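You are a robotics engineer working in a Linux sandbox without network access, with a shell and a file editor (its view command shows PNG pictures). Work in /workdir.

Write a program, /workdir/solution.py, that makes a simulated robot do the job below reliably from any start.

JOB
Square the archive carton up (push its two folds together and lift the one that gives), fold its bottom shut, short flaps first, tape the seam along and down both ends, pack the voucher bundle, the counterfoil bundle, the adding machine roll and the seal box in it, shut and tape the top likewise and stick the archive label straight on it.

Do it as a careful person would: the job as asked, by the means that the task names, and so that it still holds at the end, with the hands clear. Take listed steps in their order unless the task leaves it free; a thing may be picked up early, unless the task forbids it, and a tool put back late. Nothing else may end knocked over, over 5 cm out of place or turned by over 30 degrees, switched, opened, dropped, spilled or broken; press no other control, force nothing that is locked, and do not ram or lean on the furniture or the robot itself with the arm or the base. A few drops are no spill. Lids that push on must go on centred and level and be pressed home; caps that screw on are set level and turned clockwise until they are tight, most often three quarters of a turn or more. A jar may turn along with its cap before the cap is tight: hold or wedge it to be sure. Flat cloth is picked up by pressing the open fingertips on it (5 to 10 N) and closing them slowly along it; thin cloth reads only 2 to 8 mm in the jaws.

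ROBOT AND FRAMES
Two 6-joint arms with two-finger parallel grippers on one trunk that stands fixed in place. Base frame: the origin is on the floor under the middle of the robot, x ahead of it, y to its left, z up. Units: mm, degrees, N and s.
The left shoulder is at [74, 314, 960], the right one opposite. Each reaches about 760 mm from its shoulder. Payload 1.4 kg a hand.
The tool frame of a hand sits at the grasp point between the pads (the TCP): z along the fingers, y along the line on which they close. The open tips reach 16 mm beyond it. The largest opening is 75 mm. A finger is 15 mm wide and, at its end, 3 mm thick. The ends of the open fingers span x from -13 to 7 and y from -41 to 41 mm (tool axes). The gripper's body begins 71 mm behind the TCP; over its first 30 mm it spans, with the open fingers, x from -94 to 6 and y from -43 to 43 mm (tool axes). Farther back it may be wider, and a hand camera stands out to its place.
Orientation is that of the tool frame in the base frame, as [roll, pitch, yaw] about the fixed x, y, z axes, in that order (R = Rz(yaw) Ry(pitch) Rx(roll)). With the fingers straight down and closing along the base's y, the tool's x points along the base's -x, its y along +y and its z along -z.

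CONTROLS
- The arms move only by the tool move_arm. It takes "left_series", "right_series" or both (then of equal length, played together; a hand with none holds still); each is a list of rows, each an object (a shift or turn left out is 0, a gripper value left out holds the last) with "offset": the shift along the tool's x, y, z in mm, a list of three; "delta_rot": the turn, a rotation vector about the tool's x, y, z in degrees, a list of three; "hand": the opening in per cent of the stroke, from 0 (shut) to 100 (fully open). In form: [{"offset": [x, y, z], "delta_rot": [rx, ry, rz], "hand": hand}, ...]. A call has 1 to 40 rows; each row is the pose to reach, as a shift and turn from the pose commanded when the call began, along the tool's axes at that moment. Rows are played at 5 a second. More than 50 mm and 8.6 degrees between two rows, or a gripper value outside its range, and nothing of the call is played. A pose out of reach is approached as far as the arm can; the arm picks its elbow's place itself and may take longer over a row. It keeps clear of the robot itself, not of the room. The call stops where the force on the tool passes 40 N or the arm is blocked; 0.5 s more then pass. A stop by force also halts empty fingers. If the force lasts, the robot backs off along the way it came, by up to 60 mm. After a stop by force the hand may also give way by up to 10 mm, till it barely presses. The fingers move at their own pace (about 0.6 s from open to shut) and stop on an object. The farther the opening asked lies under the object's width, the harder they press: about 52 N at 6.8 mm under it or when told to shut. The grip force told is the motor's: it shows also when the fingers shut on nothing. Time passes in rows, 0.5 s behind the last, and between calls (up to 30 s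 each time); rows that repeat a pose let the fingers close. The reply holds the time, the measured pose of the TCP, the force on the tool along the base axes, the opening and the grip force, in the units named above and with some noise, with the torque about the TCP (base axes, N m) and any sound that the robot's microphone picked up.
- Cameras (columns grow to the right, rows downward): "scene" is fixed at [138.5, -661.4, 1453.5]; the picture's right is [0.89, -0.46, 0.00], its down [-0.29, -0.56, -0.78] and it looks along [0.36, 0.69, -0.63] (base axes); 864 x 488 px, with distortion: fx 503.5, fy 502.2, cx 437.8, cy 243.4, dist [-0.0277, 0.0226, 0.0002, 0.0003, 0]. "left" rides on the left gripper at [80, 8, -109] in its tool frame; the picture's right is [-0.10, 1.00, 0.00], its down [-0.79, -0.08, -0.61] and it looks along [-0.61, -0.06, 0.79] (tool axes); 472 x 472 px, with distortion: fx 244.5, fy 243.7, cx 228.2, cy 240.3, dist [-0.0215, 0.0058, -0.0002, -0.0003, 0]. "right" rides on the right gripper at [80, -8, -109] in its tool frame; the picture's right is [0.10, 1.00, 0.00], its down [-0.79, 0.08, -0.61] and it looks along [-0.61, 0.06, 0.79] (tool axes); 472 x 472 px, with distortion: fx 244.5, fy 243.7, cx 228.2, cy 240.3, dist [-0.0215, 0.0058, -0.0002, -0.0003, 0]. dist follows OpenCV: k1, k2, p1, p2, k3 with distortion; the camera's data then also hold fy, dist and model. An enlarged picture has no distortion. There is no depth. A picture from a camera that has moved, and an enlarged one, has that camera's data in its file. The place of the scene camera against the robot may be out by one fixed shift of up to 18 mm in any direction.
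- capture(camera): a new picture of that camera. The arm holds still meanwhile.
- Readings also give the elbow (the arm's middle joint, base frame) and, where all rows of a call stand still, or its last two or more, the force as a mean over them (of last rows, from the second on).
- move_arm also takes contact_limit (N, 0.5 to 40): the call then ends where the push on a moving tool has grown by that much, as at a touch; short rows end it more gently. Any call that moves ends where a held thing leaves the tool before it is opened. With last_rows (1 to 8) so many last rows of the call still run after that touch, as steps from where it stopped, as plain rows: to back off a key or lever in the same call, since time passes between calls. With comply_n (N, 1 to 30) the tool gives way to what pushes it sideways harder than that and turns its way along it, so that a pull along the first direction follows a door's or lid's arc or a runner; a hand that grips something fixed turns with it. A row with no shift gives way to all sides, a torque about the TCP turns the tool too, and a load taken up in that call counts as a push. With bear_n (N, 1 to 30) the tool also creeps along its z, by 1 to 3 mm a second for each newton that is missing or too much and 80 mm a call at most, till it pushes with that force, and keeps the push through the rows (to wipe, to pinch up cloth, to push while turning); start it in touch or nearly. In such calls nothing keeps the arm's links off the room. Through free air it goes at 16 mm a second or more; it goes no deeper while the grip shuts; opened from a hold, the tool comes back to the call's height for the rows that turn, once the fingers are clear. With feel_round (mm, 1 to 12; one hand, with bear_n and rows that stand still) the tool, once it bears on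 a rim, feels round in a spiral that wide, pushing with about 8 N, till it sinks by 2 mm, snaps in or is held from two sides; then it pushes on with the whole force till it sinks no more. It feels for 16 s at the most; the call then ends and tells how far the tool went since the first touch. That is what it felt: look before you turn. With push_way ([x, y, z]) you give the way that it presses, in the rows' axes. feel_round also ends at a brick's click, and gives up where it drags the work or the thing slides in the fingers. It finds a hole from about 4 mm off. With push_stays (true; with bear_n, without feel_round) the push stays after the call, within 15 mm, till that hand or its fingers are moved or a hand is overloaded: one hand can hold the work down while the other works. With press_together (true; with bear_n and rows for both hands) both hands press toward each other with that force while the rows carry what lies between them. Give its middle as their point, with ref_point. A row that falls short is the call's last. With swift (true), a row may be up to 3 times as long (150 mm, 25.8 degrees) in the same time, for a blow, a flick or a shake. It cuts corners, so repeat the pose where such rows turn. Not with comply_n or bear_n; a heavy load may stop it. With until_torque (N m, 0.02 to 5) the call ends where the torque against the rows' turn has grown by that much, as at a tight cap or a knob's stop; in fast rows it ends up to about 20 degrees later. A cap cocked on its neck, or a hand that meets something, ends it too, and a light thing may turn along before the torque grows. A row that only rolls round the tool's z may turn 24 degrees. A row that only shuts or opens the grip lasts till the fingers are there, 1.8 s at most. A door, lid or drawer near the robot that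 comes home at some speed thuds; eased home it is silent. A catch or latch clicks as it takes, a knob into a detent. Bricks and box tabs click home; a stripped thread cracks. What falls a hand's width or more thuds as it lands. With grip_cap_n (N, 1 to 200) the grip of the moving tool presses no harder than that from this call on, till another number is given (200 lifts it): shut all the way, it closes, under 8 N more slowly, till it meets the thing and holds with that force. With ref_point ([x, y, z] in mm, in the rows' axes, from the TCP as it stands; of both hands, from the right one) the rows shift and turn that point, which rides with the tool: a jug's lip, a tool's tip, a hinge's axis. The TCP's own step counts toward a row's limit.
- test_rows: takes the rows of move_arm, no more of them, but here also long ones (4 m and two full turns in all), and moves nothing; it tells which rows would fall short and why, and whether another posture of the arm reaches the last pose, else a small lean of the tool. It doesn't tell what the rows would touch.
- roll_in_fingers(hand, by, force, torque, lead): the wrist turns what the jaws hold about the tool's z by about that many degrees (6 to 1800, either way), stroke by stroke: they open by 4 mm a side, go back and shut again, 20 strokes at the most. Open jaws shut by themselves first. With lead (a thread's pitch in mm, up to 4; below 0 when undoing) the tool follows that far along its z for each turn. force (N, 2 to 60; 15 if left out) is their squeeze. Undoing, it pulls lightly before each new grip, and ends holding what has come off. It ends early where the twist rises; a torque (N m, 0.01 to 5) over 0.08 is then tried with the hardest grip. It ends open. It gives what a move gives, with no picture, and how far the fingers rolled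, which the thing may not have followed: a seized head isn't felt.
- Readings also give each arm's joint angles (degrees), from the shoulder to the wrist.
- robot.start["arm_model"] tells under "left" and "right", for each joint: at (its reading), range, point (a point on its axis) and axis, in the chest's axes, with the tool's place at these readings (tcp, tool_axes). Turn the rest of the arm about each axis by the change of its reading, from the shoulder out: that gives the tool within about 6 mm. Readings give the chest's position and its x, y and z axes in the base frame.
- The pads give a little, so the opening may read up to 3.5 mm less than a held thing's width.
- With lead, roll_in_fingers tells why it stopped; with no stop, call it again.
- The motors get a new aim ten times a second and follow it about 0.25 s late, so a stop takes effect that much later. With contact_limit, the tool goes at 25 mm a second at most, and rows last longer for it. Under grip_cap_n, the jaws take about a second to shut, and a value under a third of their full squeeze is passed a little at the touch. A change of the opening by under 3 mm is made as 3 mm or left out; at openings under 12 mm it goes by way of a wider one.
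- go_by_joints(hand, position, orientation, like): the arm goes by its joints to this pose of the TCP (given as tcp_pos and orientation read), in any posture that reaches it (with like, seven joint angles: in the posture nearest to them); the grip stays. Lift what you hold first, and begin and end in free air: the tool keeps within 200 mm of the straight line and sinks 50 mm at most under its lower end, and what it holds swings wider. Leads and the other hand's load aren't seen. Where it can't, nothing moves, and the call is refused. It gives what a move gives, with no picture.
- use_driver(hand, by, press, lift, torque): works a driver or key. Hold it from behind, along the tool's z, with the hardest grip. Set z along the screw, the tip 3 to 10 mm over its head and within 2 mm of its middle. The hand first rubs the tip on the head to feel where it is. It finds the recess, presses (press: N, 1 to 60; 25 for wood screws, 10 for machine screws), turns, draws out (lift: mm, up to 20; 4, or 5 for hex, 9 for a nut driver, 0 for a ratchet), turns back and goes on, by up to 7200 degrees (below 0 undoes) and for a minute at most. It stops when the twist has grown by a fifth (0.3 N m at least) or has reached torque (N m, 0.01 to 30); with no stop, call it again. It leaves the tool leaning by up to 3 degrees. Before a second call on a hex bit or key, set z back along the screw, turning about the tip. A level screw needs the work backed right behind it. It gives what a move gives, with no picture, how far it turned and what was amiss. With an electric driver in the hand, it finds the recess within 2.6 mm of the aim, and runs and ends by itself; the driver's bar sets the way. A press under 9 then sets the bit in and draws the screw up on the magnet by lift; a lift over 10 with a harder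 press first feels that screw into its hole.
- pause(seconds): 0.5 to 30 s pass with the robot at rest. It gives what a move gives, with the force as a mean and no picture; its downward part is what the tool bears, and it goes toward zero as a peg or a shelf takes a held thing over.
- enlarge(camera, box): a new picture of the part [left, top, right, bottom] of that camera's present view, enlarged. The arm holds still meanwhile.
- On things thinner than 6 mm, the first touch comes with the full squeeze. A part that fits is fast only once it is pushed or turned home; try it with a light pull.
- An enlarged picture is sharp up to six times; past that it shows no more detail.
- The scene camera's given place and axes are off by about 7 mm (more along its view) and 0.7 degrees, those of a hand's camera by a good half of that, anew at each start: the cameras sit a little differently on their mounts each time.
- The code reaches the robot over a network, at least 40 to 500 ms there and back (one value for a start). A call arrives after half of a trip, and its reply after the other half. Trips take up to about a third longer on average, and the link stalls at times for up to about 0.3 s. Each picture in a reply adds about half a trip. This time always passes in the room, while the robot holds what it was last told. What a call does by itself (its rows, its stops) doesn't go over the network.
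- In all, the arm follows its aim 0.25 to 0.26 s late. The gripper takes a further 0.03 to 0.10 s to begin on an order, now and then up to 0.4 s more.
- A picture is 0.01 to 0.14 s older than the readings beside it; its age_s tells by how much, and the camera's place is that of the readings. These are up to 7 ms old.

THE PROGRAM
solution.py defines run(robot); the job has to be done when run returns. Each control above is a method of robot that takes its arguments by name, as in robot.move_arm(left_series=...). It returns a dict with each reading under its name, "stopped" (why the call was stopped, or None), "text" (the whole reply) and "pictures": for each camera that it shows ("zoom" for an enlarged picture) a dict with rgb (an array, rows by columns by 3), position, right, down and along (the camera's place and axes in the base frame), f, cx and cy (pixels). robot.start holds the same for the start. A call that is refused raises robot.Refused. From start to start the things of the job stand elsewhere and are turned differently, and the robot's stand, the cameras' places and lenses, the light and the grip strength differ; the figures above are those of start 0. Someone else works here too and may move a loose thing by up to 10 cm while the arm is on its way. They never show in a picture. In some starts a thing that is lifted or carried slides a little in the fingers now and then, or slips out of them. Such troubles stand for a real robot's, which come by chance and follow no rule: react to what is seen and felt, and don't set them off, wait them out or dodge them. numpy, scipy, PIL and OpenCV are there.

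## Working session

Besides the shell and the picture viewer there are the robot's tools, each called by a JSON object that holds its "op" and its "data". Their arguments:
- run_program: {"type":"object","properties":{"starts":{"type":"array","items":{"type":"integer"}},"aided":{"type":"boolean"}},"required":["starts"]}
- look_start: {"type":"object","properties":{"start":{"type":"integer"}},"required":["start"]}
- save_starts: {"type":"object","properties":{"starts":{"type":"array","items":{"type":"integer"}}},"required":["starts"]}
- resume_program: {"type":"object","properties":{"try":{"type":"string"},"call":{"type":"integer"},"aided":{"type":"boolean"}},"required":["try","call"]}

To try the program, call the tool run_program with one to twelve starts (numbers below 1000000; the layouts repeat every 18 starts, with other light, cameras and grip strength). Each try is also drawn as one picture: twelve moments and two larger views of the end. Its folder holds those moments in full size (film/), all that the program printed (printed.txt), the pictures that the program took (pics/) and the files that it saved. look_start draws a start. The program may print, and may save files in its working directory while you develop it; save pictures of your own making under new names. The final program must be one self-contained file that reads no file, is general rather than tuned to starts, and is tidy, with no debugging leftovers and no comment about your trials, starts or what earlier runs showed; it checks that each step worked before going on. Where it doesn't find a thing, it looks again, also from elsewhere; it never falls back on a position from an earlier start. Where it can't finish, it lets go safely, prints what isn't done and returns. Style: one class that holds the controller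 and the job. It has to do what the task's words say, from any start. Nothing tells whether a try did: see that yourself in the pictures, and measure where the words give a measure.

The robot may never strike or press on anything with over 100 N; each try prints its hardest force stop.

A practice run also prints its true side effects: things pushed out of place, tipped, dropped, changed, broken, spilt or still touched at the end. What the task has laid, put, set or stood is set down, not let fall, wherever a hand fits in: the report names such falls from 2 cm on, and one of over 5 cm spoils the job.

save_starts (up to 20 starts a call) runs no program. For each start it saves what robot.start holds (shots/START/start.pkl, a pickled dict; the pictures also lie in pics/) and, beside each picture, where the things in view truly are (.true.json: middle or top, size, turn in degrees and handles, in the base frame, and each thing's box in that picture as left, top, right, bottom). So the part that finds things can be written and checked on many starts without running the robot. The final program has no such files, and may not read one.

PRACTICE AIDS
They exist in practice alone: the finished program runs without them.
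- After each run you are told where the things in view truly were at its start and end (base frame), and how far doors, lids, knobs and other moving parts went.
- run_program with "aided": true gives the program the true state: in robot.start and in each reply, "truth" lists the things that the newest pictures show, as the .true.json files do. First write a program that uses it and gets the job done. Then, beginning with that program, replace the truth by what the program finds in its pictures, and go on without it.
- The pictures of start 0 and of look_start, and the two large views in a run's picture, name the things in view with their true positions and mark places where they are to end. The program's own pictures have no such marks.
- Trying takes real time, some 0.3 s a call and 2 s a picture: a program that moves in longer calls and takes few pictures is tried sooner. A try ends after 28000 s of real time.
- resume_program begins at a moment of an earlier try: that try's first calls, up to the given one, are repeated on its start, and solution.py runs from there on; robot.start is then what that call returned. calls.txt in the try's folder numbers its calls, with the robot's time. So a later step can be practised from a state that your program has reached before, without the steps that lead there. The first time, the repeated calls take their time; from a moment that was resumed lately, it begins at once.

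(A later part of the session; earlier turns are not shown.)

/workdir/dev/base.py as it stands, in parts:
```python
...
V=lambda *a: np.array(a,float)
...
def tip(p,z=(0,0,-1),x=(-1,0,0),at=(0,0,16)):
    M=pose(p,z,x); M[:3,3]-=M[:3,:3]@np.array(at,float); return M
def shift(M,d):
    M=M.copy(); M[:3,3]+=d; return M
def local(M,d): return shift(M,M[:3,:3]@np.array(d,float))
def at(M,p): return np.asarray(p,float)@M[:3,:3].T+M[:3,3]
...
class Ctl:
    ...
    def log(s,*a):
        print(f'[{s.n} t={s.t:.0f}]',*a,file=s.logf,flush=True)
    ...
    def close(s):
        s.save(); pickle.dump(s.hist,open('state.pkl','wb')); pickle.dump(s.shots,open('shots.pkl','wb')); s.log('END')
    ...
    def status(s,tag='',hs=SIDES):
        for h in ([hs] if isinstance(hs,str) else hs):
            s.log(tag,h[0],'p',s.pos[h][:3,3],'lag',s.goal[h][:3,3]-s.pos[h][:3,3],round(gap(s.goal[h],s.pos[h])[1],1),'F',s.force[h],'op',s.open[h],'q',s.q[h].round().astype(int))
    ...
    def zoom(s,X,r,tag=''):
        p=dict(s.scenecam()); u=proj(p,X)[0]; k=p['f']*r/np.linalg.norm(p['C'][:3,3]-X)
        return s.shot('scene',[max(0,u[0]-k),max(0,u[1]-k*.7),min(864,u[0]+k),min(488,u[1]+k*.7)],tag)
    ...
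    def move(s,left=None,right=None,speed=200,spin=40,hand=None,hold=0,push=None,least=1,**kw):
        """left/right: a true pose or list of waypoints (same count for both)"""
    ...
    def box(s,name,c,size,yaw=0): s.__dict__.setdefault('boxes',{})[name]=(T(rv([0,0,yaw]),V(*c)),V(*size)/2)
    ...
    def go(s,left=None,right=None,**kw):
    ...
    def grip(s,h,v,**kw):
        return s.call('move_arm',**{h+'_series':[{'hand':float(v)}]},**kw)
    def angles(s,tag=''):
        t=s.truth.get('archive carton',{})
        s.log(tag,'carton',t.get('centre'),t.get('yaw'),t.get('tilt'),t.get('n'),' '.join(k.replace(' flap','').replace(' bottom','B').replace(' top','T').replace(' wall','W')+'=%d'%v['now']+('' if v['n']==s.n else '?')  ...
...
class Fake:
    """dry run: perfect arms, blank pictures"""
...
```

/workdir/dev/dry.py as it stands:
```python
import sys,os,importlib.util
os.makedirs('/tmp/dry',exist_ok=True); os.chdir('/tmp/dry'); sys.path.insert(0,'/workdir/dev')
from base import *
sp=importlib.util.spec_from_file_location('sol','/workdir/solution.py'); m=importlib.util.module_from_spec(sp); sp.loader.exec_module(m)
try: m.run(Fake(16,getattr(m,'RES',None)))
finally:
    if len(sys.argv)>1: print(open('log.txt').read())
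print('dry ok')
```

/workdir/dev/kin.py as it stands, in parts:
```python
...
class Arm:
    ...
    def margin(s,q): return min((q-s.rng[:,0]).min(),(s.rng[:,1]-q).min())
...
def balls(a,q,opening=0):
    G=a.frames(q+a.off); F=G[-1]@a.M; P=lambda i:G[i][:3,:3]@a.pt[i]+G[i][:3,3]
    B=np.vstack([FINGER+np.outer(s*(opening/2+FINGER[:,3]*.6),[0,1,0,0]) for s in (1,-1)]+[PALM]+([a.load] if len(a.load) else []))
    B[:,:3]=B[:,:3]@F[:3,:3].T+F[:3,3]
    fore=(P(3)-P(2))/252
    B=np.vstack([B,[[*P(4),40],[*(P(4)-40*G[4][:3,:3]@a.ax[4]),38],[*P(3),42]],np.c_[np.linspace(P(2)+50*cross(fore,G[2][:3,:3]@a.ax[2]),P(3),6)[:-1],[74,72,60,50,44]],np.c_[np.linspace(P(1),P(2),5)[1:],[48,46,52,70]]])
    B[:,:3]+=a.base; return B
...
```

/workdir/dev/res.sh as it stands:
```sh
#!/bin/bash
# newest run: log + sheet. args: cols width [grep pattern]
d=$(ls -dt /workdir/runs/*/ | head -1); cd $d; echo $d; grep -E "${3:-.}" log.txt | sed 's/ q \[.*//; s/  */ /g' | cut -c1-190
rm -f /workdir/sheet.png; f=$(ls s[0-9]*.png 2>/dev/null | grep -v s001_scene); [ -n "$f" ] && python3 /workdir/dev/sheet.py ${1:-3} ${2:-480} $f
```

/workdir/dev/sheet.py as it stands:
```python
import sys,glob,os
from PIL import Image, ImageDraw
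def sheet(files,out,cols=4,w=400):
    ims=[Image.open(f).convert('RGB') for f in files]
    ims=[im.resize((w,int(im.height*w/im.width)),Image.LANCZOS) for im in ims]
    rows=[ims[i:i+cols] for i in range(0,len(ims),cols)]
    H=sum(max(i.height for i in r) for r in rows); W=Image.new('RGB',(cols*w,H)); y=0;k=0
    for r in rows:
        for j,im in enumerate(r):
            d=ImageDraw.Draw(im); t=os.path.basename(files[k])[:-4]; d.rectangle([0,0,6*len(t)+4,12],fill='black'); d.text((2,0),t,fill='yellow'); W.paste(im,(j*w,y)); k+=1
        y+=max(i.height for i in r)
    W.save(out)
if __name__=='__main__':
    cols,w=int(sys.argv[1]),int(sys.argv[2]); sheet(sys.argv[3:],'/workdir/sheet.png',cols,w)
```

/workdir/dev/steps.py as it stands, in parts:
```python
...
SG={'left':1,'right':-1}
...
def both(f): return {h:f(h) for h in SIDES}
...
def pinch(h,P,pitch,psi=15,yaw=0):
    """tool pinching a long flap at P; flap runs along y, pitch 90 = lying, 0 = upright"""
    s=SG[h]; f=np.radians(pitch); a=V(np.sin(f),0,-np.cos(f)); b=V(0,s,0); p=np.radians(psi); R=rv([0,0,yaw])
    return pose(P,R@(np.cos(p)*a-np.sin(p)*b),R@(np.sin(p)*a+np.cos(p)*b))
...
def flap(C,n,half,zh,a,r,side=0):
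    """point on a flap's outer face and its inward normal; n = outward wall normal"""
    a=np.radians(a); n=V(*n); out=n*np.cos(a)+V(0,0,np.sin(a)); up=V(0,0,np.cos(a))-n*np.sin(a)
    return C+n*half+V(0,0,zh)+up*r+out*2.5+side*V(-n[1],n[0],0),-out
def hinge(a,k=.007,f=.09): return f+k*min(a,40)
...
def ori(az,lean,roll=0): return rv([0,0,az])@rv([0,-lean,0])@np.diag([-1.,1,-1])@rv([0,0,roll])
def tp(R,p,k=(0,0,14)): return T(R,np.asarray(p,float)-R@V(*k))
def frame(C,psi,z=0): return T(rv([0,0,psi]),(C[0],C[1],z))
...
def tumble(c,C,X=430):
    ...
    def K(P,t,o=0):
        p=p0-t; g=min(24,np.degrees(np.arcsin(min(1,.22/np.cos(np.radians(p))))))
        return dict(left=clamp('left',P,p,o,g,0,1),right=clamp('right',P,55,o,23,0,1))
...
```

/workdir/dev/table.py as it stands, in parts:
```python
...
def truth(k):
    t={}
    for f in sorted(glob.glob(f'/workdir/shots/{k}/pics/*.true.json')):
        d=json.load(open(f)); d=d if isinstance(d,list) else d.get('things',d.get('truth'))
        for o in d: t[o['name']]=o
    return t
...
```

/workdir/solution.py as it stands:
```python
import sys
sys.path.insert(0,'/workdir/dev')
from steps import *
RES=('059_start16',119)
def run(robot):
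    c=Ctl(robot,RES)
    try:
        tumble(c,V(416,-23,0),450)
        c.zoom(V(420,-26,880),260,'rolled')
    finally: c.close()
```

View /workdir/sheet.png

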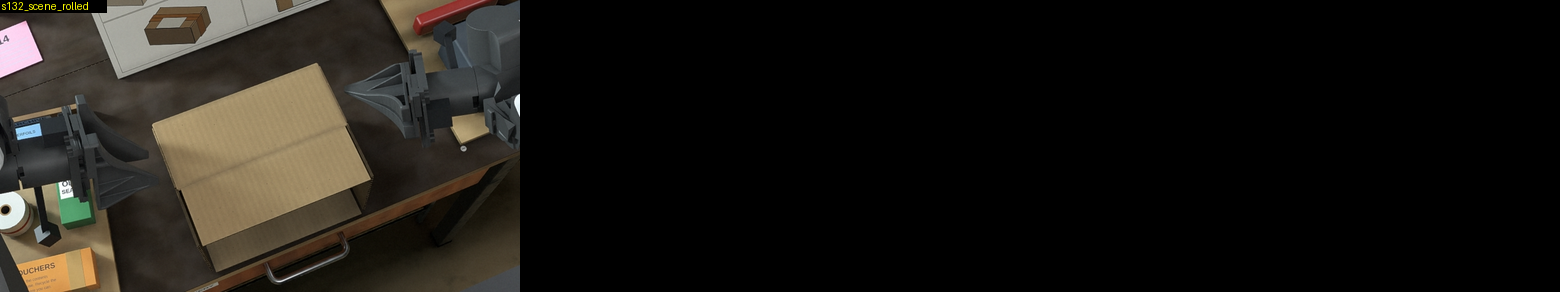

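```bash
cd /workdir
cat runs/041_start16/solution.py; cat runs/032_start16/solution.py; cat runs/034_start16/solution.py; grep -v NEAR runs/041_start16/log.txt | cut -c1-200 | tail -32
```

```text
import sys
sys.path.insert(0,'/workdir/dev')
from steps import *
RES=('034_start16',45)
def run(robot):
    c=Ctl(robot,RES)
    try:
        C=V(421,-21,0); N={'left':-1,'right':1}
        c.move(**both(lambda h:shift(c.goal[h],(0,SG[h]*80,60))))
        c.box('carton',C+V(0,0,871),(156,230,243))
        def L(h,a):
            b=np.radians(min(a,50)); k=max(0,a-50)/40; p=V(76*np.sin(b),76*np.cos(b))-(V(26,15) if h=='left' else V(22,18)); p=p+(V(52,2)-p)*k
            P=C+V(N[h]*(76-p[0]),SG[h]*(2-11*(1-k)),917+p[1]); M=pinch('right',V(0,0,0),35,50)
            return tip(P,(0,-.766,-.643),(-1,0,0),(0,0,14)) if h=='left' else tip(P,M[:3,2],M[:3,0],(0,0,14))
        F=lambda h,a:V(-N[h]*np.interp(a,[0,20,50,90],[2,3,3,0]),0,-np.interp(a,[0,20,50,90],[2,3.5,4,8]))
        c.go(**both(lambda h:shift(L(h,0),(N[h]*10,0,22))),hand={'left':0,'right':0})
        del c.boxes['carton']
        c.move(**both(lambda h:L(h,0)),speed=60,push=both(lambda h:F(h,0))); c.status(0); c.angles()
        last=0
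        for a in (15,32,50,70,90):
            c.move(**both(lambda h:[L(h,x) for x in np.linspace(last,a,3)[1:]]),speed=50,push=both(lambda h:F(h,a))); last=a; c.status(a); c.angles()
        c.call('pause',seconds=3)
        c.move(**both(lambda h:[L(h,x) for x in (70,50,35)]+[shift(L(h,35),(0,SG[h]*60,40))]),speed=100,push=False); c.angles('free')
        c.zoom(C+V(0,0,900),230,'free')
    finally: c.close()
import sys
sys.path.insert(0,'/workdir/dev')
from steps import *
RES=('030_start16',30)
def run(robot):
    c=Ctl(robot,RES)
    try:
        C=V(419,-22,0); c.box('carton',C+V(0,0,871),(156,230,243))
        def S(h,a):
            p,n=flap(C,(0,SG[h],0),111.5,913,a,58); l=np.radians(38)
            return tip(p,(.15,-SG[h]*np.sin(l),-np.cos(l)),(0,SG[h],0),(0,0,14))
        F=lambda h,a:flap(C,(0,SG[h],0),111.5,913,a,58)[1]*hinge(a)/.058
        c.go(**both(lambda h:shift(S(h,0),(0,SG[h]*30,0))),hand={'left':0,'right':0})
        del c.boxes['carton']
        c.move(**both(lambda h:S(h,0)),speed=60)
        last=0
        for a in (20,45,70,95,122):
            c.move(**both(lambda h:[S(h,x) for x in np.linspace(last,a,4)[1:]]),speed=50,push=both(lambda h:F(h,a))); last=a; c.status(a); c.angles()
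        c.zoom(C+V(0,0,900),230,'short'); c.call('pause',seconds=3)
        c.move(**both(lambda h:[S(h,x) for x in (105,90,70,45)]),speed=100,push=False); c.angles('free')
        c.move(**both(lambda h:shift(c.goal[h],(0,SG[h]*90,60))))
        c.zoom(C+V(0,0,900),230,'free'); c.angles(); c.call('pause',seconds=10); c.angles()
    finally: c.close()
import sys
sys.path.insert(0,'/workdir/dev')
from steps import *
RES=('032_start16',37)
def run(robot):
    c=Ctl(robot,RES)
    try:
        C=V(420,-21,0)
        def S(h,a):
            p,n=flap(C,(0,SG[h],0),111.5,913,a,58); l=np.radians(np.interp(a,[100,150],[38,14]))
            return tip(p,(.15,-SG[h]*np.sin(l),-np.cos(l)),(0,SG[h],0),(5,0,14))
        F=lambda h,a:flap(C,(0,SG[h],0),111.5,913,a,58)[1]*3.5
        def free(t):
            c.move(**both(lambda h:[S(h,x) for x in (120,100,80,55)]),speed=100,push=False); c.angles(t)
        def to(a):
            c.move(**both(lambda h:[S(h,x) for x in np.linspace(80,a,5)]),speed=60,push=both(lambda h:F(h,a))); c.status(a); c.angles()
        for i in range(2): c.call('pause',seconds=25); c.status(); c.angles()
        free('after 50 s'); to(140); free('again'); to(155); free('155'); c.call('pause',seconds=20); c.angles()
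    finally: c.close()
[48 t=173] 0 l p [324.7 -20.3 992. ] lag [-5.7  1.  -5. ] 2.0 F [-3.2  2.2  2.7] op 0.0 q [ 34   8 110  23  53  44]
[48 t=173] 0 r p [513.6 -22.2 988.4] lag [ 0.2 -0.5 -6. ] 0.7 F [-0.1 -2.1  4. ] op 0.0 q [ 26  20  98  10  59 -62]
[48 t=173]  carton [344.0, -23.0, 871.0] -88.0 90 48 backB=0 backT=1 backW=91 frontB=3 frontT=0 leftB=91 leftT=0 leftW=88 rightB=89 rightT=0 rightW=88
[49 t=174] 15 l p [339.7 -18.2 989.7] lag [-1.  -1.1 -5.3] 1.0 F [-6.9  2.7  4.3] op 0.0 q [ 32  12 106  26  51  42]
[49 t=174] 15 r p [499.  -22.9 987.5] lag [-4.8  0.2 -7.7] 1.7 F [ 3.  -0.4  4.9] op 0.0 q [ 27  16 104   7  60 -61]
[49 t=174]  carton [344.0, -23.0, 871.0] -88.0 90 49 backB=11 backT=1 backW=91 frontB=14 frontT=0 leftB=91 leftT=0 leftW=88 rightB=89 rightT=0 rightW=88
[50 t=176] 32 l p [362.  -17.9 979.6] lag [-2.7 -1.4 -4.1] 1.0 F [-4.4  1.1  3.9] op 0.0 q [ 30  17 102  26  50  40]
[50 t=176] 32 r p [485.6 -23.2 984.3] lag [-12.1   0.5 -13.4] 3.6 F [ 4.4 -1.6  7.5] op 0.0 q [ 28  13 110   2  62 -60]
[50 t=176]  carton [344.0, -24.0, 871.0] -88.0 90 50 backB=21 backT=1 backW=91 frontB=33 frontT=0 leftB=91 leftT=0 leftW=88 rightB=89 rightT=0 rightW=88
[51 t=178] 50 l p [383.5 -17.5 961.4] lag [-6.3 -1.8 -1.6] 1.8 F [-1.5  1.1  4.2] op 0.0 q [ 29  21 100  24  50  39]
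[51 t=178] 50 r p [465.  -23.9 971.8] lag [ -9.4   1.2 -16.6] 3.4 F [ 2.  -3.2  8.1] op 0.0 q [ 29  11 116  -3  63 -59]
[51 t=178]  carton [346.0, -24.0, 871.0] -88.0 90 51 backB=40 backT=2 backW=91 frontB=52 frontT=-1 leftB=91 leftT=0 leftW=88 rightB=89 rightT=0 rightW=88
[52 t=179] 70 l p [386.8 -16.1 952.1] lag [ 0.3  2.3 -8.1] 1.5 F [-1.5 -0.4  5.8] op 0.0 q [28 23 99 23 48 37]
[52 t=179] 70 r p [452.  -24.8 950. ] lag [-4.2 -3.5 -9.2] 1.9 F [ 0.6 -0.2  7.9] op 0.0 q [ 30  11 120  -6  62 -59]
[52 t=179]  carton [346.0, -24.0, 871.0] -88.0 90 52 backB=61 backT=2 backW=91 frontB=61 frontT=0 leftB=91 leftT=0 leftW=88 rightB=89 rightT=0 rightW=88
[53 t=180] 90 l p [389.5 -14.4 928.9] lag [ 7.5  6.1 -0.9] 1.8 F [-3.  -1.1  6.2] op 0.0 q [28 27 99 22 47 36]
[53 t=180] 90 r p [442.5 -30.5 927.7] lag [-2.7 -3.2 -1.3] 1.3 F [2.  2.1 5.3] op 0.0 q [ 30  11 125 -10  62 -59]
[53 t=180]  carton [343.0, -24.0, 871.0] -88.0 90 53 backB=88 backT=0 backW=92 frontB=90 frontT=1 leftB=91 leftT=0 leftW=87 rightB=89 rightT=0 rightW=87
[55 t=186] free carton [341.0, -27.0, 871.0] -89.0 90 55 backB=50 backT=0 backW=92 frontB=51 frontT=1 leftB=91 leftT=0 leftW=87 rightB=90 rightT=0 rightW=87
[56 t=186] END
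```

```bash
cd /workdir; cat >> dev/steps.py <<'E'
def upend(c,C,L,X,Y,yaw=0):
    """C centre of the lying walls; L pinch to far end; X,Y target centre"""
    h='left'; P=C+rv([0,0,yaw])@V(-105,55,908); hgt=156
    c.box('carton',C+V(L/2-113,0,750+hgt/2),(L+14,230,hgt),yaw)
    c.go(left=local(pinch(h,P,78,yaw=yaw),(0,0,-45)),hand={h:45}); del c.boxes['carton']
    c.move(left=pinch(h,P,78,yaw=yaw),speed=100); c.grip(h,0); c.status('pinched',h); c.angles()
    arc=lambda t,up=0:V(X-79+151*np.sin(np.radians(t))-L*np.cos(np.radians(t)),Y+55,750+L*np.sin(np.radians(t))+151*np.cos(np.radians(t))+up)
    for t,k in ((12,0),(30,.25),(50,.6),(70,1)):
        p=arc(t,22); p[:2]=P[:2]*(1-k)+arc(70)[:2]*k
        c.move(left=pinch(h,p,90-t,yaw=yaw*(1-k)),speed=80,spin=30); c.status(t,h); c.angles()
    c.move(left=pinch(h,arc(72,-2),18),speed=30); c.status('down',h); c.angles()
    c.grip(h,30); c.angles()
    c.move(left=[pinch(h,arc(t),18) for t in (78,84,90)],speed=40); c.status('flat',h); c.angles()
    c.move(left=[shift(c.goal[h],(-8,5,25)),shift(pinch(h,arc(90),30),(-20,20,70))]); c.angles()
def upright(c,h,p,az,k=(0,0,0)):
    a=c.arm[h]; out=np.degrees(np.arctan2(p[1]-a.pt[0][1],p[0]-a.pt[0][0]))
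    for pitch in range(0,40,2):
        R=rv([0,0,out])@rv([0,-pitch,0])@rv([0,0,az-out])@np.diag([1.,-1,-1]); M=tp(R,p,k)
        for q0 in ([0,40,90,0,90,80],[0,40,90,0,90,-80]):
            q,e=a.ik(M,q0)
            if e<1 and a.margin(q)>2 and a.ik(local(M,(0,0,-50)),q)[1]<1: return M,q,pitch
def pack(c,C,psi):
    h='left'; a=c.arm[h]; K=frame(C,psi)
    for name,x,floor,turnby in (('voucher bundle',26,757,0),('counterfoil bundle',-28,757,0),('adding machine roll',26,785,0),('seal box',-28,781,90)):
        t=c.truth[name]; size=V(*t['size']); P=V(*t['centre']); yaw=t['yaw']+turnby
        if turnby: size=size[[1,0,2]]
        p=P+V(0,0,size[2]/2-3); opts=[o for o in (upright(c,h,p,yaw+d) for d in (0,180)) if o]; G,q,pitch=max(opts,key=lambda o:a.margin(o[1])-o[2]*9+min(0,118-abs(o[1][5])-10))
        c.box('carton',C+V(0,0,834),(156,230,168),psi)
        c.go(left=local(G,(0,0,-60)),hand={h:min(100,(size[1]+18)/.75)})
        c.move(left=G,speed=80); c.grip(h,0,grip_cap_n=14); c.status(name,h)
        a.weight=1; corners=at(inv(G)@frame(P,yaw,P[2]),[size/2*(i,j,k) for i in (-1,1) for j in (-1,1) for k in (-1,1)]); a.load=np.c_[corners,[4]*8]
        c.move(left=local(G,(0,0,-60)),speed=100)
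        M,q,pitch=upright(c,h,at(K,(x,0,floor+size[2]+4)),psi+90)
        M=shift(M,(0,0,floor+2-at(M,corners)[:,2].min())); q=a.ik(M,q)[0]
        B=a.balls(q,size[1]+8); B=B[B[:,2]-B[:,3]<920]; Q=at(inv(K),B[:,:3]); lo,hi=(Q-B[:,3:]).min(0),(Q+B[:,3:]).max(0)
        M=shift(M,K[:3,1]*-(lo[1]+hi[1])/2); c.log('pitch',pitch,'extent',lo,hi)
        ups=[]
        for z in (50,100,150,190):
            ups.append(upright(c,h,M[:3,3]+V(0,0,z),psi+90)[0])
        c.go(left=ups[-1]); del c.boxes['carton']
        c.move(left=ups[-2::-1]+[shift(M,(0,0,10))],speed=120); c.move(left=M,speed=40); c.status('in',h); c.angles()
        c.grip(h,(c.open[h]+9)/.75); a.weight=0; a.load=()
        c.move(left=[shift(M,(0,0,25))]+ups[:3],speed=150); c.log(c.truth[name]['centre'],c.truth[name]['yaw'],c.truth[name]['tilt']); c.angles()
E
cat > solution.py <<'E'
import sys
sys.path.insert(0,'/workdir/dev')
from steps import *
RES=('064_start16',131)
def run(robot):
    c=Ctl(robot,RES)
    try:
        c.move(**both(lambda h:shift(c.goal[h],(0,SG[h]*20,60))))
        upend(c,V(442,-23,0),150,421,-25)
        C,psi=V(421,-25,0),0
        if not isinstance(robot,Fake):
            c.zoom(V(420,-26,880),260,'up'); t=c.truth['archive carton']; psi=t['yaw']+90; C=V(*t['centre'][:2],0)-rv([0,0,psi])@V(76,0,0); c.log(C,psi)
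        pack(c,C,psi)
        c.zoom(V(420,-26,880),260,'packed')
    finally: c.close()
E
python3 dev/dry.py v 2>&1 | grep -E "NEAR|dry|Error|pitch"
```

```text
[146 t=31] NEAR left goods -23
[147 t=32] pitch 2 extent [-19.6 -94.3 762. ] [ 74.3 105.1 965.7]
[153 t=54] NEAR left leaflet -21
[155 t=57] NEAR left goods -19
[156 t=58] pitch 0 extent [ -70.9 -114.8  761.1] [ 38.7 102.2 994.9]
[164 t=79] NEAR left goods -22
[165 t=81] pitch 4 extent [-22.9 -92.1 790.5] [ 74.3  27.8 975. ]
[173 t=102] NEAR left goods -22
[174 t=104] pitch 0 extent [-71.3 -96.  785.3] [ 18.7 102.6 957.8]
dry ok
```

{"op": "resume_program", "data": {"try": "064_start16", "call": 131, "aided": true}}

```text
start 16: the program ran to its end; ended at 460 s after 50 calls; force stops 0; side effects: none; picture: runs/065_start16/film.png
truly, at the start (base frame, mm): archive carton middle [480.0, -10.0, 752.0], turned -90.0 degrees; voucher bundle middle [394.0, 282.0, 776.0], turned -99.0 degrees; archive carton inside top [440.0, -10.0, 828.0], turned -90.0 degrees; counterfoil bundle middle [590.0, 251.0, 774.0], turned -99.0 degrees; adding machine roll middle [499.0, 310.0, 781.0], turned -99.0 degrees; seal box middle [485.0, 223.0, 777.0], turned -99.0 degrees; archive label middle [413.0, -400.0, 837.0], turned -90.0 degrees; label feeder middle [439.0, -400.0, 799.0], turned -90.0 degrees; tape board middle [495.0, -470.0, 764.0], turned -90.0 degrees; red tape gun middle [559.0, -472.0, 791.0], turned -90.0 degrees; archive carton right bottom flap middle [400.0, -195.0, 754.0], turned to -0.0 degrees (shut 90.0, open 0.0); archive carton back bottom flap middle [396.0, -160.0, 761.0], turned to 0.0 degrees (shut 90.0, open 0.0); goods board middle [495.0, 266.0, 764.0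], turned -99.0 degrees; archive carton back wall middle [480.0, -160.0, 761.0], turned to 178.0 degrees (shut 90.0, open 0.0)
truly, at the end (base frame, mm): archive carton middle [479.0, -10.0, 797.0], turned -90.0 degrees; voucher bundle middle [436.0, -4.0, 771.0], turned 89.0 degrees; counterfoil bundle middle [382.0, -3.0, 769.0], turned -91.0 degrees; seal box middle [376.0, -14.0, 796.0], turned 180.0 degrees; archive label middle [413.0, -400.0, 837.0], turned -90.0 degrees; archive carton back top flap middle [324.0, -14.0, 881.0], turned to -1.5 degrees (shut 90.0, open 0.0); archive carton right top flap middle [402.0, -124.0, 877.0], turned to -0.0 degrees (shut 90.0, open 0.0); archive carton front top flap middle [480.0, -10.0, 881.0], turned to -1.5 degrees (shut 90.0, open 0.0); archive carton left top flap middle [403.0, 100.0, 877.0], turned to -0.0 degrees (shut 90.0, open 0.0); archive carton back wall middle [325.0, -14.0, 797.0], turned to 92.2 degrees (shut 90.0, open 0.0); archive carton right wall middle [401.0, -124.0, 797.0], turned to 87.8 degrees (shut 90.0, open 0.0); archive carton left wall middle [403.0, 100.0, 797.0], turned to 87.8 degrees (shut 90.0, open 0.0); archive carton back bottom flap middle [364.0, -15.0, 752.0], turned to 90.2 degrees (shut 90.0, open 0.0); archive carton front bottom flap middle [441.0, -10.0, 752.0], turned to 90.2 degrees (shut 90.0, open 0.0); archive carton left bottom flap middle [404.0, 62.0, 756.0], turned to 89.9 degrees (shut 90.0, open 0.0); archive carton right bottom flap middle [400.0, -86.0, 756.0], turned to 89.9 degrees (shut 90.0, open 0.0)
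truly, parts that move: archive carton right bottom flap turns from 90 (shut) to 0 (open) degrees: -0 at the start, -0 to 90.2 on the way, 89.9 at the end; archive carton back bottom flap turns from 90 (shut) to 0 (open) degrees: 0 at the start, 0 to 90.3 on the way, 90.2 at the end; archive carton back wall turns from 90 (shut) to 0 (open) degrees: 178 at the start, 92.1 to 178 on the way, 92.2 at the end; archive carton left bottom flap turns from 90 (shut) to 0 (open) degrees: 91.6 at the start, 89.9 to 91.6 on the way, 89.9 at the end; archive carton left wall turns from 90 (shut) to 0 (open) degrees: 87.9 at the start, 87.8 to 87.9 on the way, 87.8 at the end; archive carton right wall turns from 90 (shut) to 0 (open) degrees: 87.9 at the start, 87.8 to 87.9 on the way, 87.8 at the end; archive carton front bottom flap turns from 90 (shut) to 0 (open) degrees: 90.3 at the start, 90.2 to 90.3 on the way, 90.2 at the end; archive carton left top flap turns from 90 (shut) to 0 (open) degrees: -0 at the start, -0 to -0 on the way, -0 at the end
```

```bash
cd /workdir; bash dev/res.sh 3 520 | sed 's/backB.*//'
```

```text
/workdir/runs/065_start16/
[135 t=339] pinched l p [338.1 30. 919.4] lag [ -1.1 2. -11.4] 2.0 F [-0.7 -0.1 2.4] op 2.7
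[135 t=339] carton [444.0, -21.0, 907.0] -90.0 179 135 
[136 t=340] 12 l p [335.9 35.4 943.9] lag [ 1.1 -3.4 6.9] 2.3 F [-0.3 -0.9 -3. ] op 2.7
[136 t=340] carton [439.0, -17.0, 915.0] -90.0 169 136 
[137 t=342] 30 l p [359. 33.3 969.7] lag [ 1.9 -1.7 8. ] 1.3 F [-1.3 -0.6 -1.2] op 2.7
[137 t=342] carton [450.0, -21.0, 910.0] -91.0 151 137 
[138 t=343] 50 l p [389.6 33.4 977.8] lag [ 4.7 -2.6 6.2] 1.3 F [-1.6 2.9 -2.8] op 2.7
[138 t=343] carton [457.0, -19.0, 889.0] -90.0 131 138 
[139 t=345] 70 l p [429. 32.2 961. ] lag [ 3.6 -2.2 3.6] 0.9 F [-1.7 2.1 -1.8] op 2.7
[139 t=345] carton [463.0, -22.0, 854.0] -90.0 111 139 
[140 t=347] down l p [441.6 29.8 944.3] lag [-2.3 0.2 -7. ] 1.3 F [-0.3 0.6 0.5] op 2.7
[140 t=347] carton [472.0, -24.0, 838.0] -90.0 106 140 
[141 t=348] carton [463.0, -9.0, 797.0] -81.0 90 141 
[142 t=351] flat l p [490.6 30.8 900.2] lag [ 2.4 -0.8 -0.2] 0.5 F [-1.8 0.2 0.3] op 22.4
[142 t=351] carton [483.0, -8.0, 797.0] -90.0 90 142 
[143 t=352] carton [483.0, -8.0, 797.0] -90.0 90 143 
[144 t=352] [407. -8. 0.] 0.0
[147 t=365] voucher bundle l p [394.4 282.3 787. ] lag [-0.4 -0.3 0. ] 0.3 F [ 0.1 -0. 0.3] op 50.0
[147 t=365] NEAR left goods -23
[148 t=366] pitch 0 extent [ -18.1 -112.4 761.4] [ 95. 102.5 999.4]
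[151 t=378] in l p [434. -5. 785.7] lag [-1. 1.9 -1.7] 0.5 F [-1. -0.1 -1.5] op 50.0
[151 t=378] carton [483.0, -8.0, 797.0] -90.0 90 151 
[153 t=381] [433.0, -2.0, 771.0] 90.0 0
[153 t=381] carton [487.0, -8.0, 797.0] -90.0 90 153 
[154 t=390] NEAR left leaflet -21
[156 t=394] counterfoil bundle l p [589.4 250. 783.8] lag [ 0.5 1. -0.8] 0.2 F [ 0.6 -0.1 0.3] op 43.9
[156 t=394] NEAR left goods -19
[157 t=396] pitch 0 extent [ -70.9 -114.9 760.5] [ 38.8 102.2 994.2]
[160 t=405] in l p [382.8 -3.8 801.8] lag [ -3.8 2.2 -21.8] 1.2 F [-1. -0.3 7. ] op 43.9
[160 t=405] carton [483.0, -9.0, 797.0] -90.0 90 160 
[162 t=408] [379.0, -3.0, 769.0] -91.0 0
[162 t=408] carton [478.0, -9.0, 797.0] -90.0 90 162 
[165 t=419] adding machine roll l p [498.7 310.2 796.1] lag [ 0.3 -0.2 0.9] 0.2 F [-0.2 0.1 0.2] op 52.4
[165 t=419] NEAR left goods -22
[166 t=421] pitch 0 extent [-20.1 -95.6 789.9] [ 76.4 27.8 970.3]
[169 t=433] in l p [430.9 25.1 826.9] lag [ 2. 0.8 -4.9] 0.1 F [-1.7 1.1 -0.2] op 52.4
[169 t=433] carton [478.0, -9.0, 797.0] -90.0 90 169 
[171 t=436] [431.0, 28.0, 804.0] 89.0 0
[171 t=436] carton [483.0, -9.0, 797.0] -90.0 90 171 
[174 t=446] seal box l p [484.3 222.5 786.6] lag [0.7 0.5 2.3] 0.1 F [ 0.8 -0.3 -0.2] op 39.4
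[174 t=446] NEAR left goods -22
[175 t=447] pitch 0 extent [-71.2 -96. 784.7] [ 18.8 102.5 957.2]
[178 t=456] in l p [380.6 -13.9 813.7] lag [-1.6 2.7 -3.7] 0.5 F [-0.4 0.1 0.3] op 39.4
[178 t=456] carton [483.0, -9.0, 797.0] -90.0 90 178 
[180 t=460] [376.0, -14.0, 796.0] 180.0 0
[180 t=460] carton [479.0, -10.0, 797.0] -90.0 90 180 
[181 t=460] END
```

View /workdir/sheet.png

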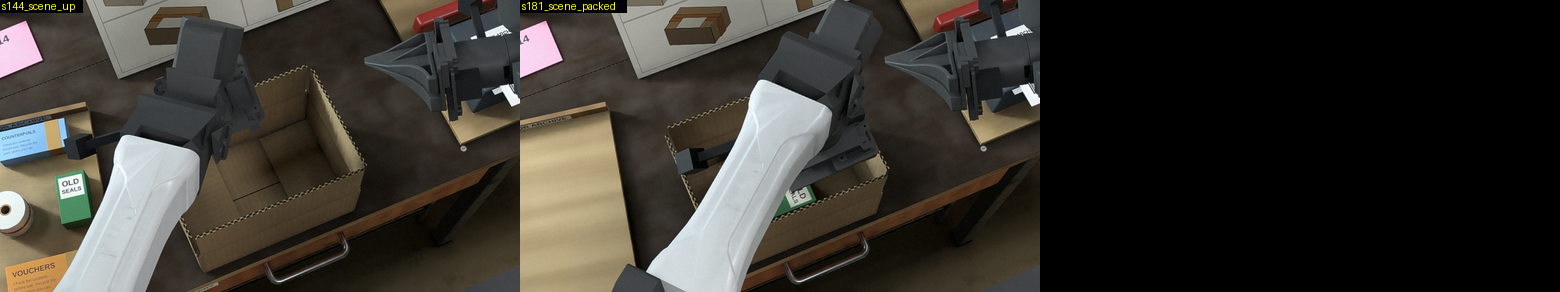

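```bash
cd /workdir
cat >> dev/steps.py <<'E'
def plough(h,C,zh,a,y=0):
    N={'left':-1,'right':1}
    b=np.radians(min(a,50)); k=max(0,a-50)/40; p=V(76*np.sin(b),76*np.cos(b))-(V(26,15) if h=='left' else V(22,18)); p=p+(V(52,2)-p)*k
    P=C+V(N[h]*(76-p[0]),y+SG[h]*(2-11*(1-k)),zh+p[1]); M=pinch('right',V(0,0,0),35,50)
    return tip(P,(0,-.766,-.643),(-1,0,0),(0,0,14)) if h=='left' else tip(P,M[:3,2],M[:3,0],(0,0,14))
def ploughF(h,a): return V(SG[h]*np.interp(a,[0,20,50,90],[2,3,3,0]),0,-np.interp(a,[0,20,50,90],[2,3.5,4,8]))
def topfold(c,C,zh=839):
    def S(h,a):
        p,n=flap(C+V(15*(h=='right')-25*(h=='left'),0,0),(0,SG[h],0),111.5,zh,a,58); l=np.radians(38 if h=='left' else 45)
        return tip(p,(.15*(h=='left'),-SG[h]*np.sin(l),-np.cos(l)),(0,1,0),(0,0,14))
    F=lambda h,a:flap(C,(0,SG[h],0),111.5,zh,a,58)[1]*hinge(a)/.058
    c.box('carton',C+V(0,0,834),(156,230,168))
    c.go(**both(lambda h:shift(S(h,0),(0,SG[h]*30,0))),hand={'left':0,'right':0}); del c.boxes['carton']
    c.move(**both(lambda h:S(h,0)),speed=60); last=0
    for a in (20,45,70,92):
        c.move(**both(lambda h:[S(h,x) for x in np.linspace(last,a,4)[1:]]),speed=50,push=both(lambda h:F(h,a))); last=a; c.angles(a)
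    c.status(); c.move(left=S('left',97),right=shift(S('right',90),(0,50,0)),speed=50,push={'right':(0,1,-3)}); c.angles()
    c.move(right=shift(S('right',90),(0,104,-1)),speed=50,push={'right':(0,1,-4)}); c.status('bar'); c.angles()
    c.move(left=[S('left',70),shift(S('left',45),(0,30,40)),shift(S('left',45),(-30,70,70))],right=shift(S('right',90),(0,104,-2)),push={'left':(0,0,0),'right':(0,0,-6)}); c.status('alone','right'); c.angles()
    c.zoom(C+V(0,0,850),230,'bar')
    L=lambda a,y=45:plough('left',C,zh+4,a,y)
    c.move(left=shift(L(0),(-10,0,22))); c.move(left=L(0),speed=60)
    for a in (15,35):
        c.move(left=L(a),speed=50,push={'left':ploughF('left',a)}); c.status(a,'left'); c.angles()
    c.zoom(C+V(0,0,850),230,'near')
    g=c.goal['right']; c.move(right=[shift(g,(5,-20,25)),shift(g,(10,-90,100))],push={'right':(0,0,0)},speed=100); c.angles('out')
    for a,y in ((55,30),(75,15),(90,0)):
        c.move(left=L(a,y),speed=50,push={'left':ploughF('left',a)*(1+(a==90)*.6)}); c.status(a,'left'); c.angles()
    R=lambda a:plough('right',C,zh+4,a)
    c.move(right=shift(R(0),(10,0,22))); c.move(right=R(0),speed=60)
    for a in (15,32,50,70,90):
        c.move(right=R(a),speed=50,push={'right':ploughF('right',a)}); c.status(a,'right'); c.angles()
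    c.move(**both(lambda h:[plough(h,C,zh+4,x) for x in (70,50,35)]+[shift(plough(h,C,zh+4,35),(0,SG[h]*60,40))]),speed=100,push=False); c.angles('free')
    c.zoom(C+V(0,0,850),230,'free')
E
cat > solution.py <<'E'
import sys
sys.path.insert(0,'/workdir/dev')
from steps import *
RES=('065_start16',180)
def run(robot):
    c=Ctl(robot,RES)
    try:
        del c.boxes['goods']
        topfold(c,V(402,-12,0))
    finally: c.close()
E
python3 dev/dry.py v 2>&1 | grep -E "NEAR|dry|Error|pitch"
```

```text
  File "/workdir/dev/dry.py", line 5, in <module>
    if worst>2: raise RuntimeError(f'out of reach {h} {worst:.1f} {q.round()}')
RuntimeError: out of reach right 8.8 [ 20.  34. 112.  16.  49. 118.]
```

```bash
cd /tmp; cat > t.py <<'E'
import sys; sys.path.insert(0,'/workdir/dev')
from steps import *
c=Ctl(Fake(16),None); a=c.arm['right']; a.rng[5]=(-170,170)
for az,tilt in ((90,0),(100,0),(110,0),(90,10),(90,20),(100,10)):
    out=[]
    for C in ((402,-12),(423,-61),(487,-11)):
        for y,z in ((-112,58),(47,0)):
            M=tp(rv([0,tilt,0])@ori(az,45,180),V(C[0]+10,C[1]+y,839+z)); q,e=a.ik(M,[20,34,112,16,49,110]); out.append((int(q[3]),int(q[5]),int(e)))
    print(az,tilt,out)
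E
python3 t.py
```

```text
90 0 [(42, 98, 0), (10, 129, 0), (53, 87, 0), (18, 119, 0), (54, 97, 0), (27, 123, 0)]
100 0 [(56, 84, 0), (25, 115, 0), (67, 74, 0), (34, 105, 0), (71, 83, 0), (45, 109, 0)]
110 0 [(70, 71, 0), (43, 100, 0), (80, 63, 0), (52, 90, 0), (88, 70, 17), (70, 95, 0)]
90 10 [(55, 97, 0), (22, 129, 0), (66, 87, 0), (32, 119, 0), (69, 97, 0), (42, 124, 0)]
90 20 [(68, 97, 0), (35, 129, 0), (79, 88, 0), (46, 119, 0), (85, 96, 0), (58, 123, 0)]
100 10 [(69, 83, 0), (38, 114, 0), (80, 74, 0), (48, 104, 0), (88, 83, 1), (63, 109, 0)]
```

```bash
cd /workdir; python3 - <<'E'
s=open('dev/steps.py').read()
s=s.replace("""C+V(15*(h=='right')-25*(h=='left'),0,0),(0,SG[h],0),111.5,zh,a,58); l=np.radians(38 if h=='left' else 45)
        return tip(p,(.15*(h=='left'),-SG[h]*np.sin(l),-np.cos(l)),(0,1,0),(0,0,14))""","""C+V(-25*(h=='left')*min(1,a/60),0,0),(0,SG[h],0),111.5,zh,a,58)
        return tp(ori(-76,38) if h=='left' else ori(103,45,180),p)""")
open('dev/steps.py','w').write(s)
E
python3 dev/dry.py v 2>&1 | grep -E "NEAR|dry|Error|pitch"
```

```text
[188 t=19] NEAR hands 5
  File "/workdir/dev/dry.py", line 5, in <module>
    if worst>2: raise RuntimeError(f'out of reach {h} {worst:.1f} {q.round()}')
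RuntimeError: out of reach right 617.3 [ 28.  23. 107.  -2.  61. -60.]
```

```bash
cd /workdir; python3 - <<'E'
s=open('dev/steps.py').read()
s=s.replace("    c.move(right=shift(R(0),(10,0,22))); c.move","    c.box('carton',C+V(0,0,834),(156,230,168)); c.go(right=shift(R(0),(10,0,22))); del c.boxes['carton']; c.move")
open('dev/steps.py','w').write(s)
E
python3 dev/dry.py v 2>&1 | grep -E "NEAR|dry|Error|pitch"
```

```text
[188 t=19] NEAR hands 5
dry ok
```

{"op": "resume_program", "data": {"try": "065_start16", "call": 180, "aided": true}}

```text
start 16: the program ran to its end; ended at 519 s after 28 calls; force stops 0; side effects: none; picture: runs/066_start16/film.png
truly, at the start (base frame, mm): archive carton middle [480.0, -10.0, 752.0], turned -90.0 degrees; voucher bundle middle [394.0, 282.0, 776.0], turned -99.0 degrees; archive carton inside top [440.0, -10.0, 828.0], turned -90.0 degrees; counterfoil bundle middle [590.0, 251.0, 774.0], turned -99.0 degrees; adding machine roll middle [499.0, 310.0, 781.0], turned -99.0 degrees; seal box middle [485.0, 223.0, 777.0], turned -99.0 degrees; archive label middle [413.0, -400.0, 837.0], turned -90.0 degrees; label feeder middle [439.0, -400.0, 799.0], turned -90.0 degrees; tape board middle [495.0, -470.0, 764.0], turned -90.0 degrees; red tape gun middle [559.0, -472.0, 791.0], turned -90.0 degrees; archive carton right bottom flap middle [400.0, -195.0, 754.0], turned to -0.0 degrees (shut 90.0, open 0.0); archive carton back bottom flap middle [396.0, -160.0, 761.0], turned to 0.0 degrees (shut 90.0, open 0.0); goods board middle [495.0, 266.0, 764.0], turned -99.0 degrees; archive carton back wall middle [480.0, -160.0, 761.0], turned to 178.0 degrees (shut 90.0, open 0.0)
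truly, at the end (base frame, mm): archive carton middle [555.0, 29.0, 797.0], turned -82.0 degrees; voucher bundle middle [511.0, 29.0, 771.0], turned 98.0 degrees; adding machine roll middle [500.0, 59.0, 804.0], turned 98.0 degrees; seal box middle [454.0, 10.0, 796.0], turned -172.0 degrees; archive label middle [413.0, -400.0, 837.0], turned -90.0 degrees; archive carton right top flap middle [490.0, -66.0, 862.0], turned to 52.4 degrees (shut 90.0, open 0.0); archive carton back top flap middle [403.0, 1.0, 881.0], turned to -1.5 degrees (shut 90.0, open 0.0); archive carton right wall middle [496.0, -96.0, 797.0], turned to 87.8 degrees (shut 90.0, open 0.0); archive carton back wall middle [404.0, 1.0, 797.0], turned to 92.2 degrees (shut 90.0, open 0.0); archive carton front top flap middle [556.0, 29.0, 881.0], turned to -1.4 degrees (shut 90.0, open 0.0); archive carton right bottom flap middle [489.0, -58.0, 755.0], turned to 89.8 degrees (shut 90.0, open 0.0); archive carton left top flap middle [469.0, 95.0, 861.0], turned to 55.7 degrees (shut 90.0, open 0.0); archive carton back bottom flap middle [442.0, 7.0, 752.0], turned to 90.1 degrees (shut 90.0, open 0.0); archive carton front bottom flap middle [517.0, 23.0, 752.0], turned to 90.1 degrees (shut 90.0, open 0.0); archive carton left wall middle [463.0, 126.0, 797.0], turned to 87.8 degrees (shut 90.0, open 0.0); stationery drawer middle [464.0, -50.0, 637.0], slid to 0.0 (shut 0.0, open 270.0)
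truly, parts that move: archive carton right bottom flap turns from 90 (shut) to 0 (open) degrees: -0 at the start, -0 to 90 on the way, 89.8 at the end; archive carton back bottom flap turns from 90 (shut) to 0 (open) degrees: 0 at the start, 0 to 90.3 on the way, 90.1 at the end; archive carton back wall turns from 90 (shut) to 0 (open) degrees: 178 at the start, 92.2 to 178 on the way, 92.2 at the end; archive carton left wall turns from 90 (shut) to 0 (open) degrees: 87.8 at the start, 87.8 to 87.8 on the way, 87.8 at the end; archive carton right wall turns from 90 (shut) to 0 (open) degrees: 87.8 at the start, 87.8 to 87.8 on the way, 87.8 at the end; archive carton right top flap turns from 90 (shut) to 0 (open) degrees: -0 at the start, -0 to 96 on the way, 52.4 at the end; archive carton left top flap turns from 90 (shut) to 0 (open) degrees: -0 at the start, -0 to 100.8 on the way, 55.7 at the end; archive carton front bottom flap turns from 90 (shut) to 0 (open) degrees: 90.3 at the start, 90.1 to 90.3 on the way, 90.1 at the end
```

```bash
cd /workdir; bash dev/res.sh 3 520 | sed -E 's/(back|front|left|right)[BW]=[-0-9]+\??//g'
```

```text
/workdir/runs/066_start16/
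[183 t=471] 20 carton [479.0, -10.0, 797.0] -90.0 90 183  backT=-1   frontT=-1  leftT=20   rightT=23 
[184 t=472] 45 carton [479.0, -10.0, 797.0] -90.0 90 184  backT=-1   frontT=-1  leftT=45   rightT=49 
[185 t=474] 70 carton [479.0, -10.0, 797.0] -90.0 90 185  backT=-1   frontT=-1  leftT=71   rightT=79 
[186 t=475] 92 carton [479.0, -10.0, 797.0] -90.0 90 186  backT=-1   frontT=-1  leftT=100   rightT=96 
[186 t=475] l p [378.1 51. 849.1] lag [-3.2 -1.2 1.4] 1.1 F [-0.4 -0.2 5.1] op 0.0
[186 t=475] r p [403.3 -80.6 848.8] lag [0.9 5.5 0.6] 2.0 F [-2.5 -1.9 7.7] op 0.0
[187 t=477] carton [478.0, 12.0, 797.0] -89.0 90 187  backT=-1   frontT=-1  leftT=100   rightT=90 
[188 t=479] bar l p [367. 58.4 835.4] lag [ 7.9 -8.4 10. ] 3.2 F [ 1.3 -0.3 2.9] op 0.0
[188 t=479] bar r p [408.4 21.6 851.5] lag [-4.2 7.2 -1.1] 1.4 F [-2.1 -3.8 7. ] op 0.0
[188 t=479] carton [474.0, 66.0, 797.0] -86.0 90 188  backT=-1   frontT=-1  leftT=71   rightT=91 
[188 t=479] NEAR hands 5
[189 t=481] alone r p [408.8 21.3 850. ] lag [-4.6 7.6 -0.6] 2.1 F [ 0.4 -4.5 10.8] op 0.0
[189 t=481] carton [474.0, 66.0, 797.0] -86.0 90 189  backT=-1   frontT=-1  leftT=55   rightT=91 
[193 t=488] 15 l p [310.4 36.4 919.8] lag [ 9.3 -1.7 -9.4] 2.9 F [-5.5 3.6 9.8] op 0.0
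[193 t=488] carton [474.0, 66.0, 797.0] -86.0 90 193  backT=7   frontT=-1  leftT=55   rightT=91 
[194 t=490] 35 l p [317.5 35.5 920.8] lag [ 26.1 -0.8 -21.5] 8.1 F [-11.1 7.9 14.2] op 0.0
[194 t=490] carton [481.0, 62.0, 797.0] -86.0 90 194  backT=7   frontT=-1  leftT=55   rightT=91 
[196 t=493] out carton [505.0, 58.0, 797.0] -85.0 90 196  backT=7   frontT=-1  leftT=56   rightT=85 
[197 t=494] 55 l p [370.5 11.8 915. ] lag [ -9.8 9.3 -33.2] 7.0 F [-5.4 2.4 13.3] op 0.0
[197 t=494] carton [535.0, 47.0, 797.0] -84.0 90 197  backT=7   frontT=-1  leftT=56   rightT=85 
[198 t=496] 75 l p [380.9 -1.5 913.6] lag [-10.4 13.1 -47.7] 9.9 F [-3.9 5.9 16.7] op 0.0
[198 t=496] carton [547.0, 38.0, 797.0] -83.0 90 198  backT=7   frontT=-1  leftT=56   rightT=85 
[199 t=497] 90 l p [386.3 -10.7 907.3] lag [ -8.3 11.4 -53.3] 10.1 F [-6.4 8.8 26.3] op 0.0
[199 t=497] carton [554.0, 29.0, 797.0] -83.0 90 199  backT=7   frontT=-1  leftT=56   rightT=85 
[202 t=507] 15 r p [478.8 -15.6 904.3] lag [-3.6 1.9 1.5] 0.6 F [6.4 0.1 3.5] op 0.0
[202 t=507] carton [554.0, 29.0, 797.0] -82.0 90 202  backT=7   frontT=-1  leftT=55   rightT=85 
[203 t=509] 32 r p [465.8 -15.1 903.3] lag [-11.2 1.4 -6.5] 2.8 F [5.9 0.5 4.2] op 0.0
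[203 t=509] carton [554.0, 29.0, 797.0] -82.0 90 203  backT=7   frontT=-1  leftT=55   rightT=85 
[204 t=510] 50 r p [463.4 -15.9 907.3] lag [-26.8 2.2 -26.1] 7.6 F [ 8.4 -2.3 7.2] op 0.0
[204 t=510] carton [554.0, 29.0, 797.0] -83.0 90 204  backT=5   frontT=-1  leftT=55   rightT=84 
[205 t=512] move_arm STOP ['stopped in row 2 (right hand): the arm was blocked (hand on something outside); the commanded pose is now the measured one']
[205 t=512] 70 r p [472.5 -16.5 921.7] lag [0. 0. 0.] 0.0 F [ 0.8 -1.2 1.9] op 0.0
[205 t=512] carton [556.0, 29.0, 797.0] -82.0 90 205  backT=1   frontT=-1  leftT=55   rightT=52 
[206 t=515] move_arm STOP ['stopped in row 9 (right hand): the arm was blocked (hand on something outside); the commanded pose is now the measured one']
[206 t=515] 90 r p [465.2 -17.7 928. ] lag [0. 0. 0.] 0.0 F [-0.8 -1. 0.5] op 0.0
[206 t=515] carton [556.0, 29.0, 797.0] -82.0 90 206  backT=0   frontT=-1  leftT=55   rightT=52 
[207 t=518] free carton [555.0, 29.0, 797.0] -82.0 90 207  backT=-1   frontT=-1  leftT=55   rightT=52 
[208 t=518] END
```

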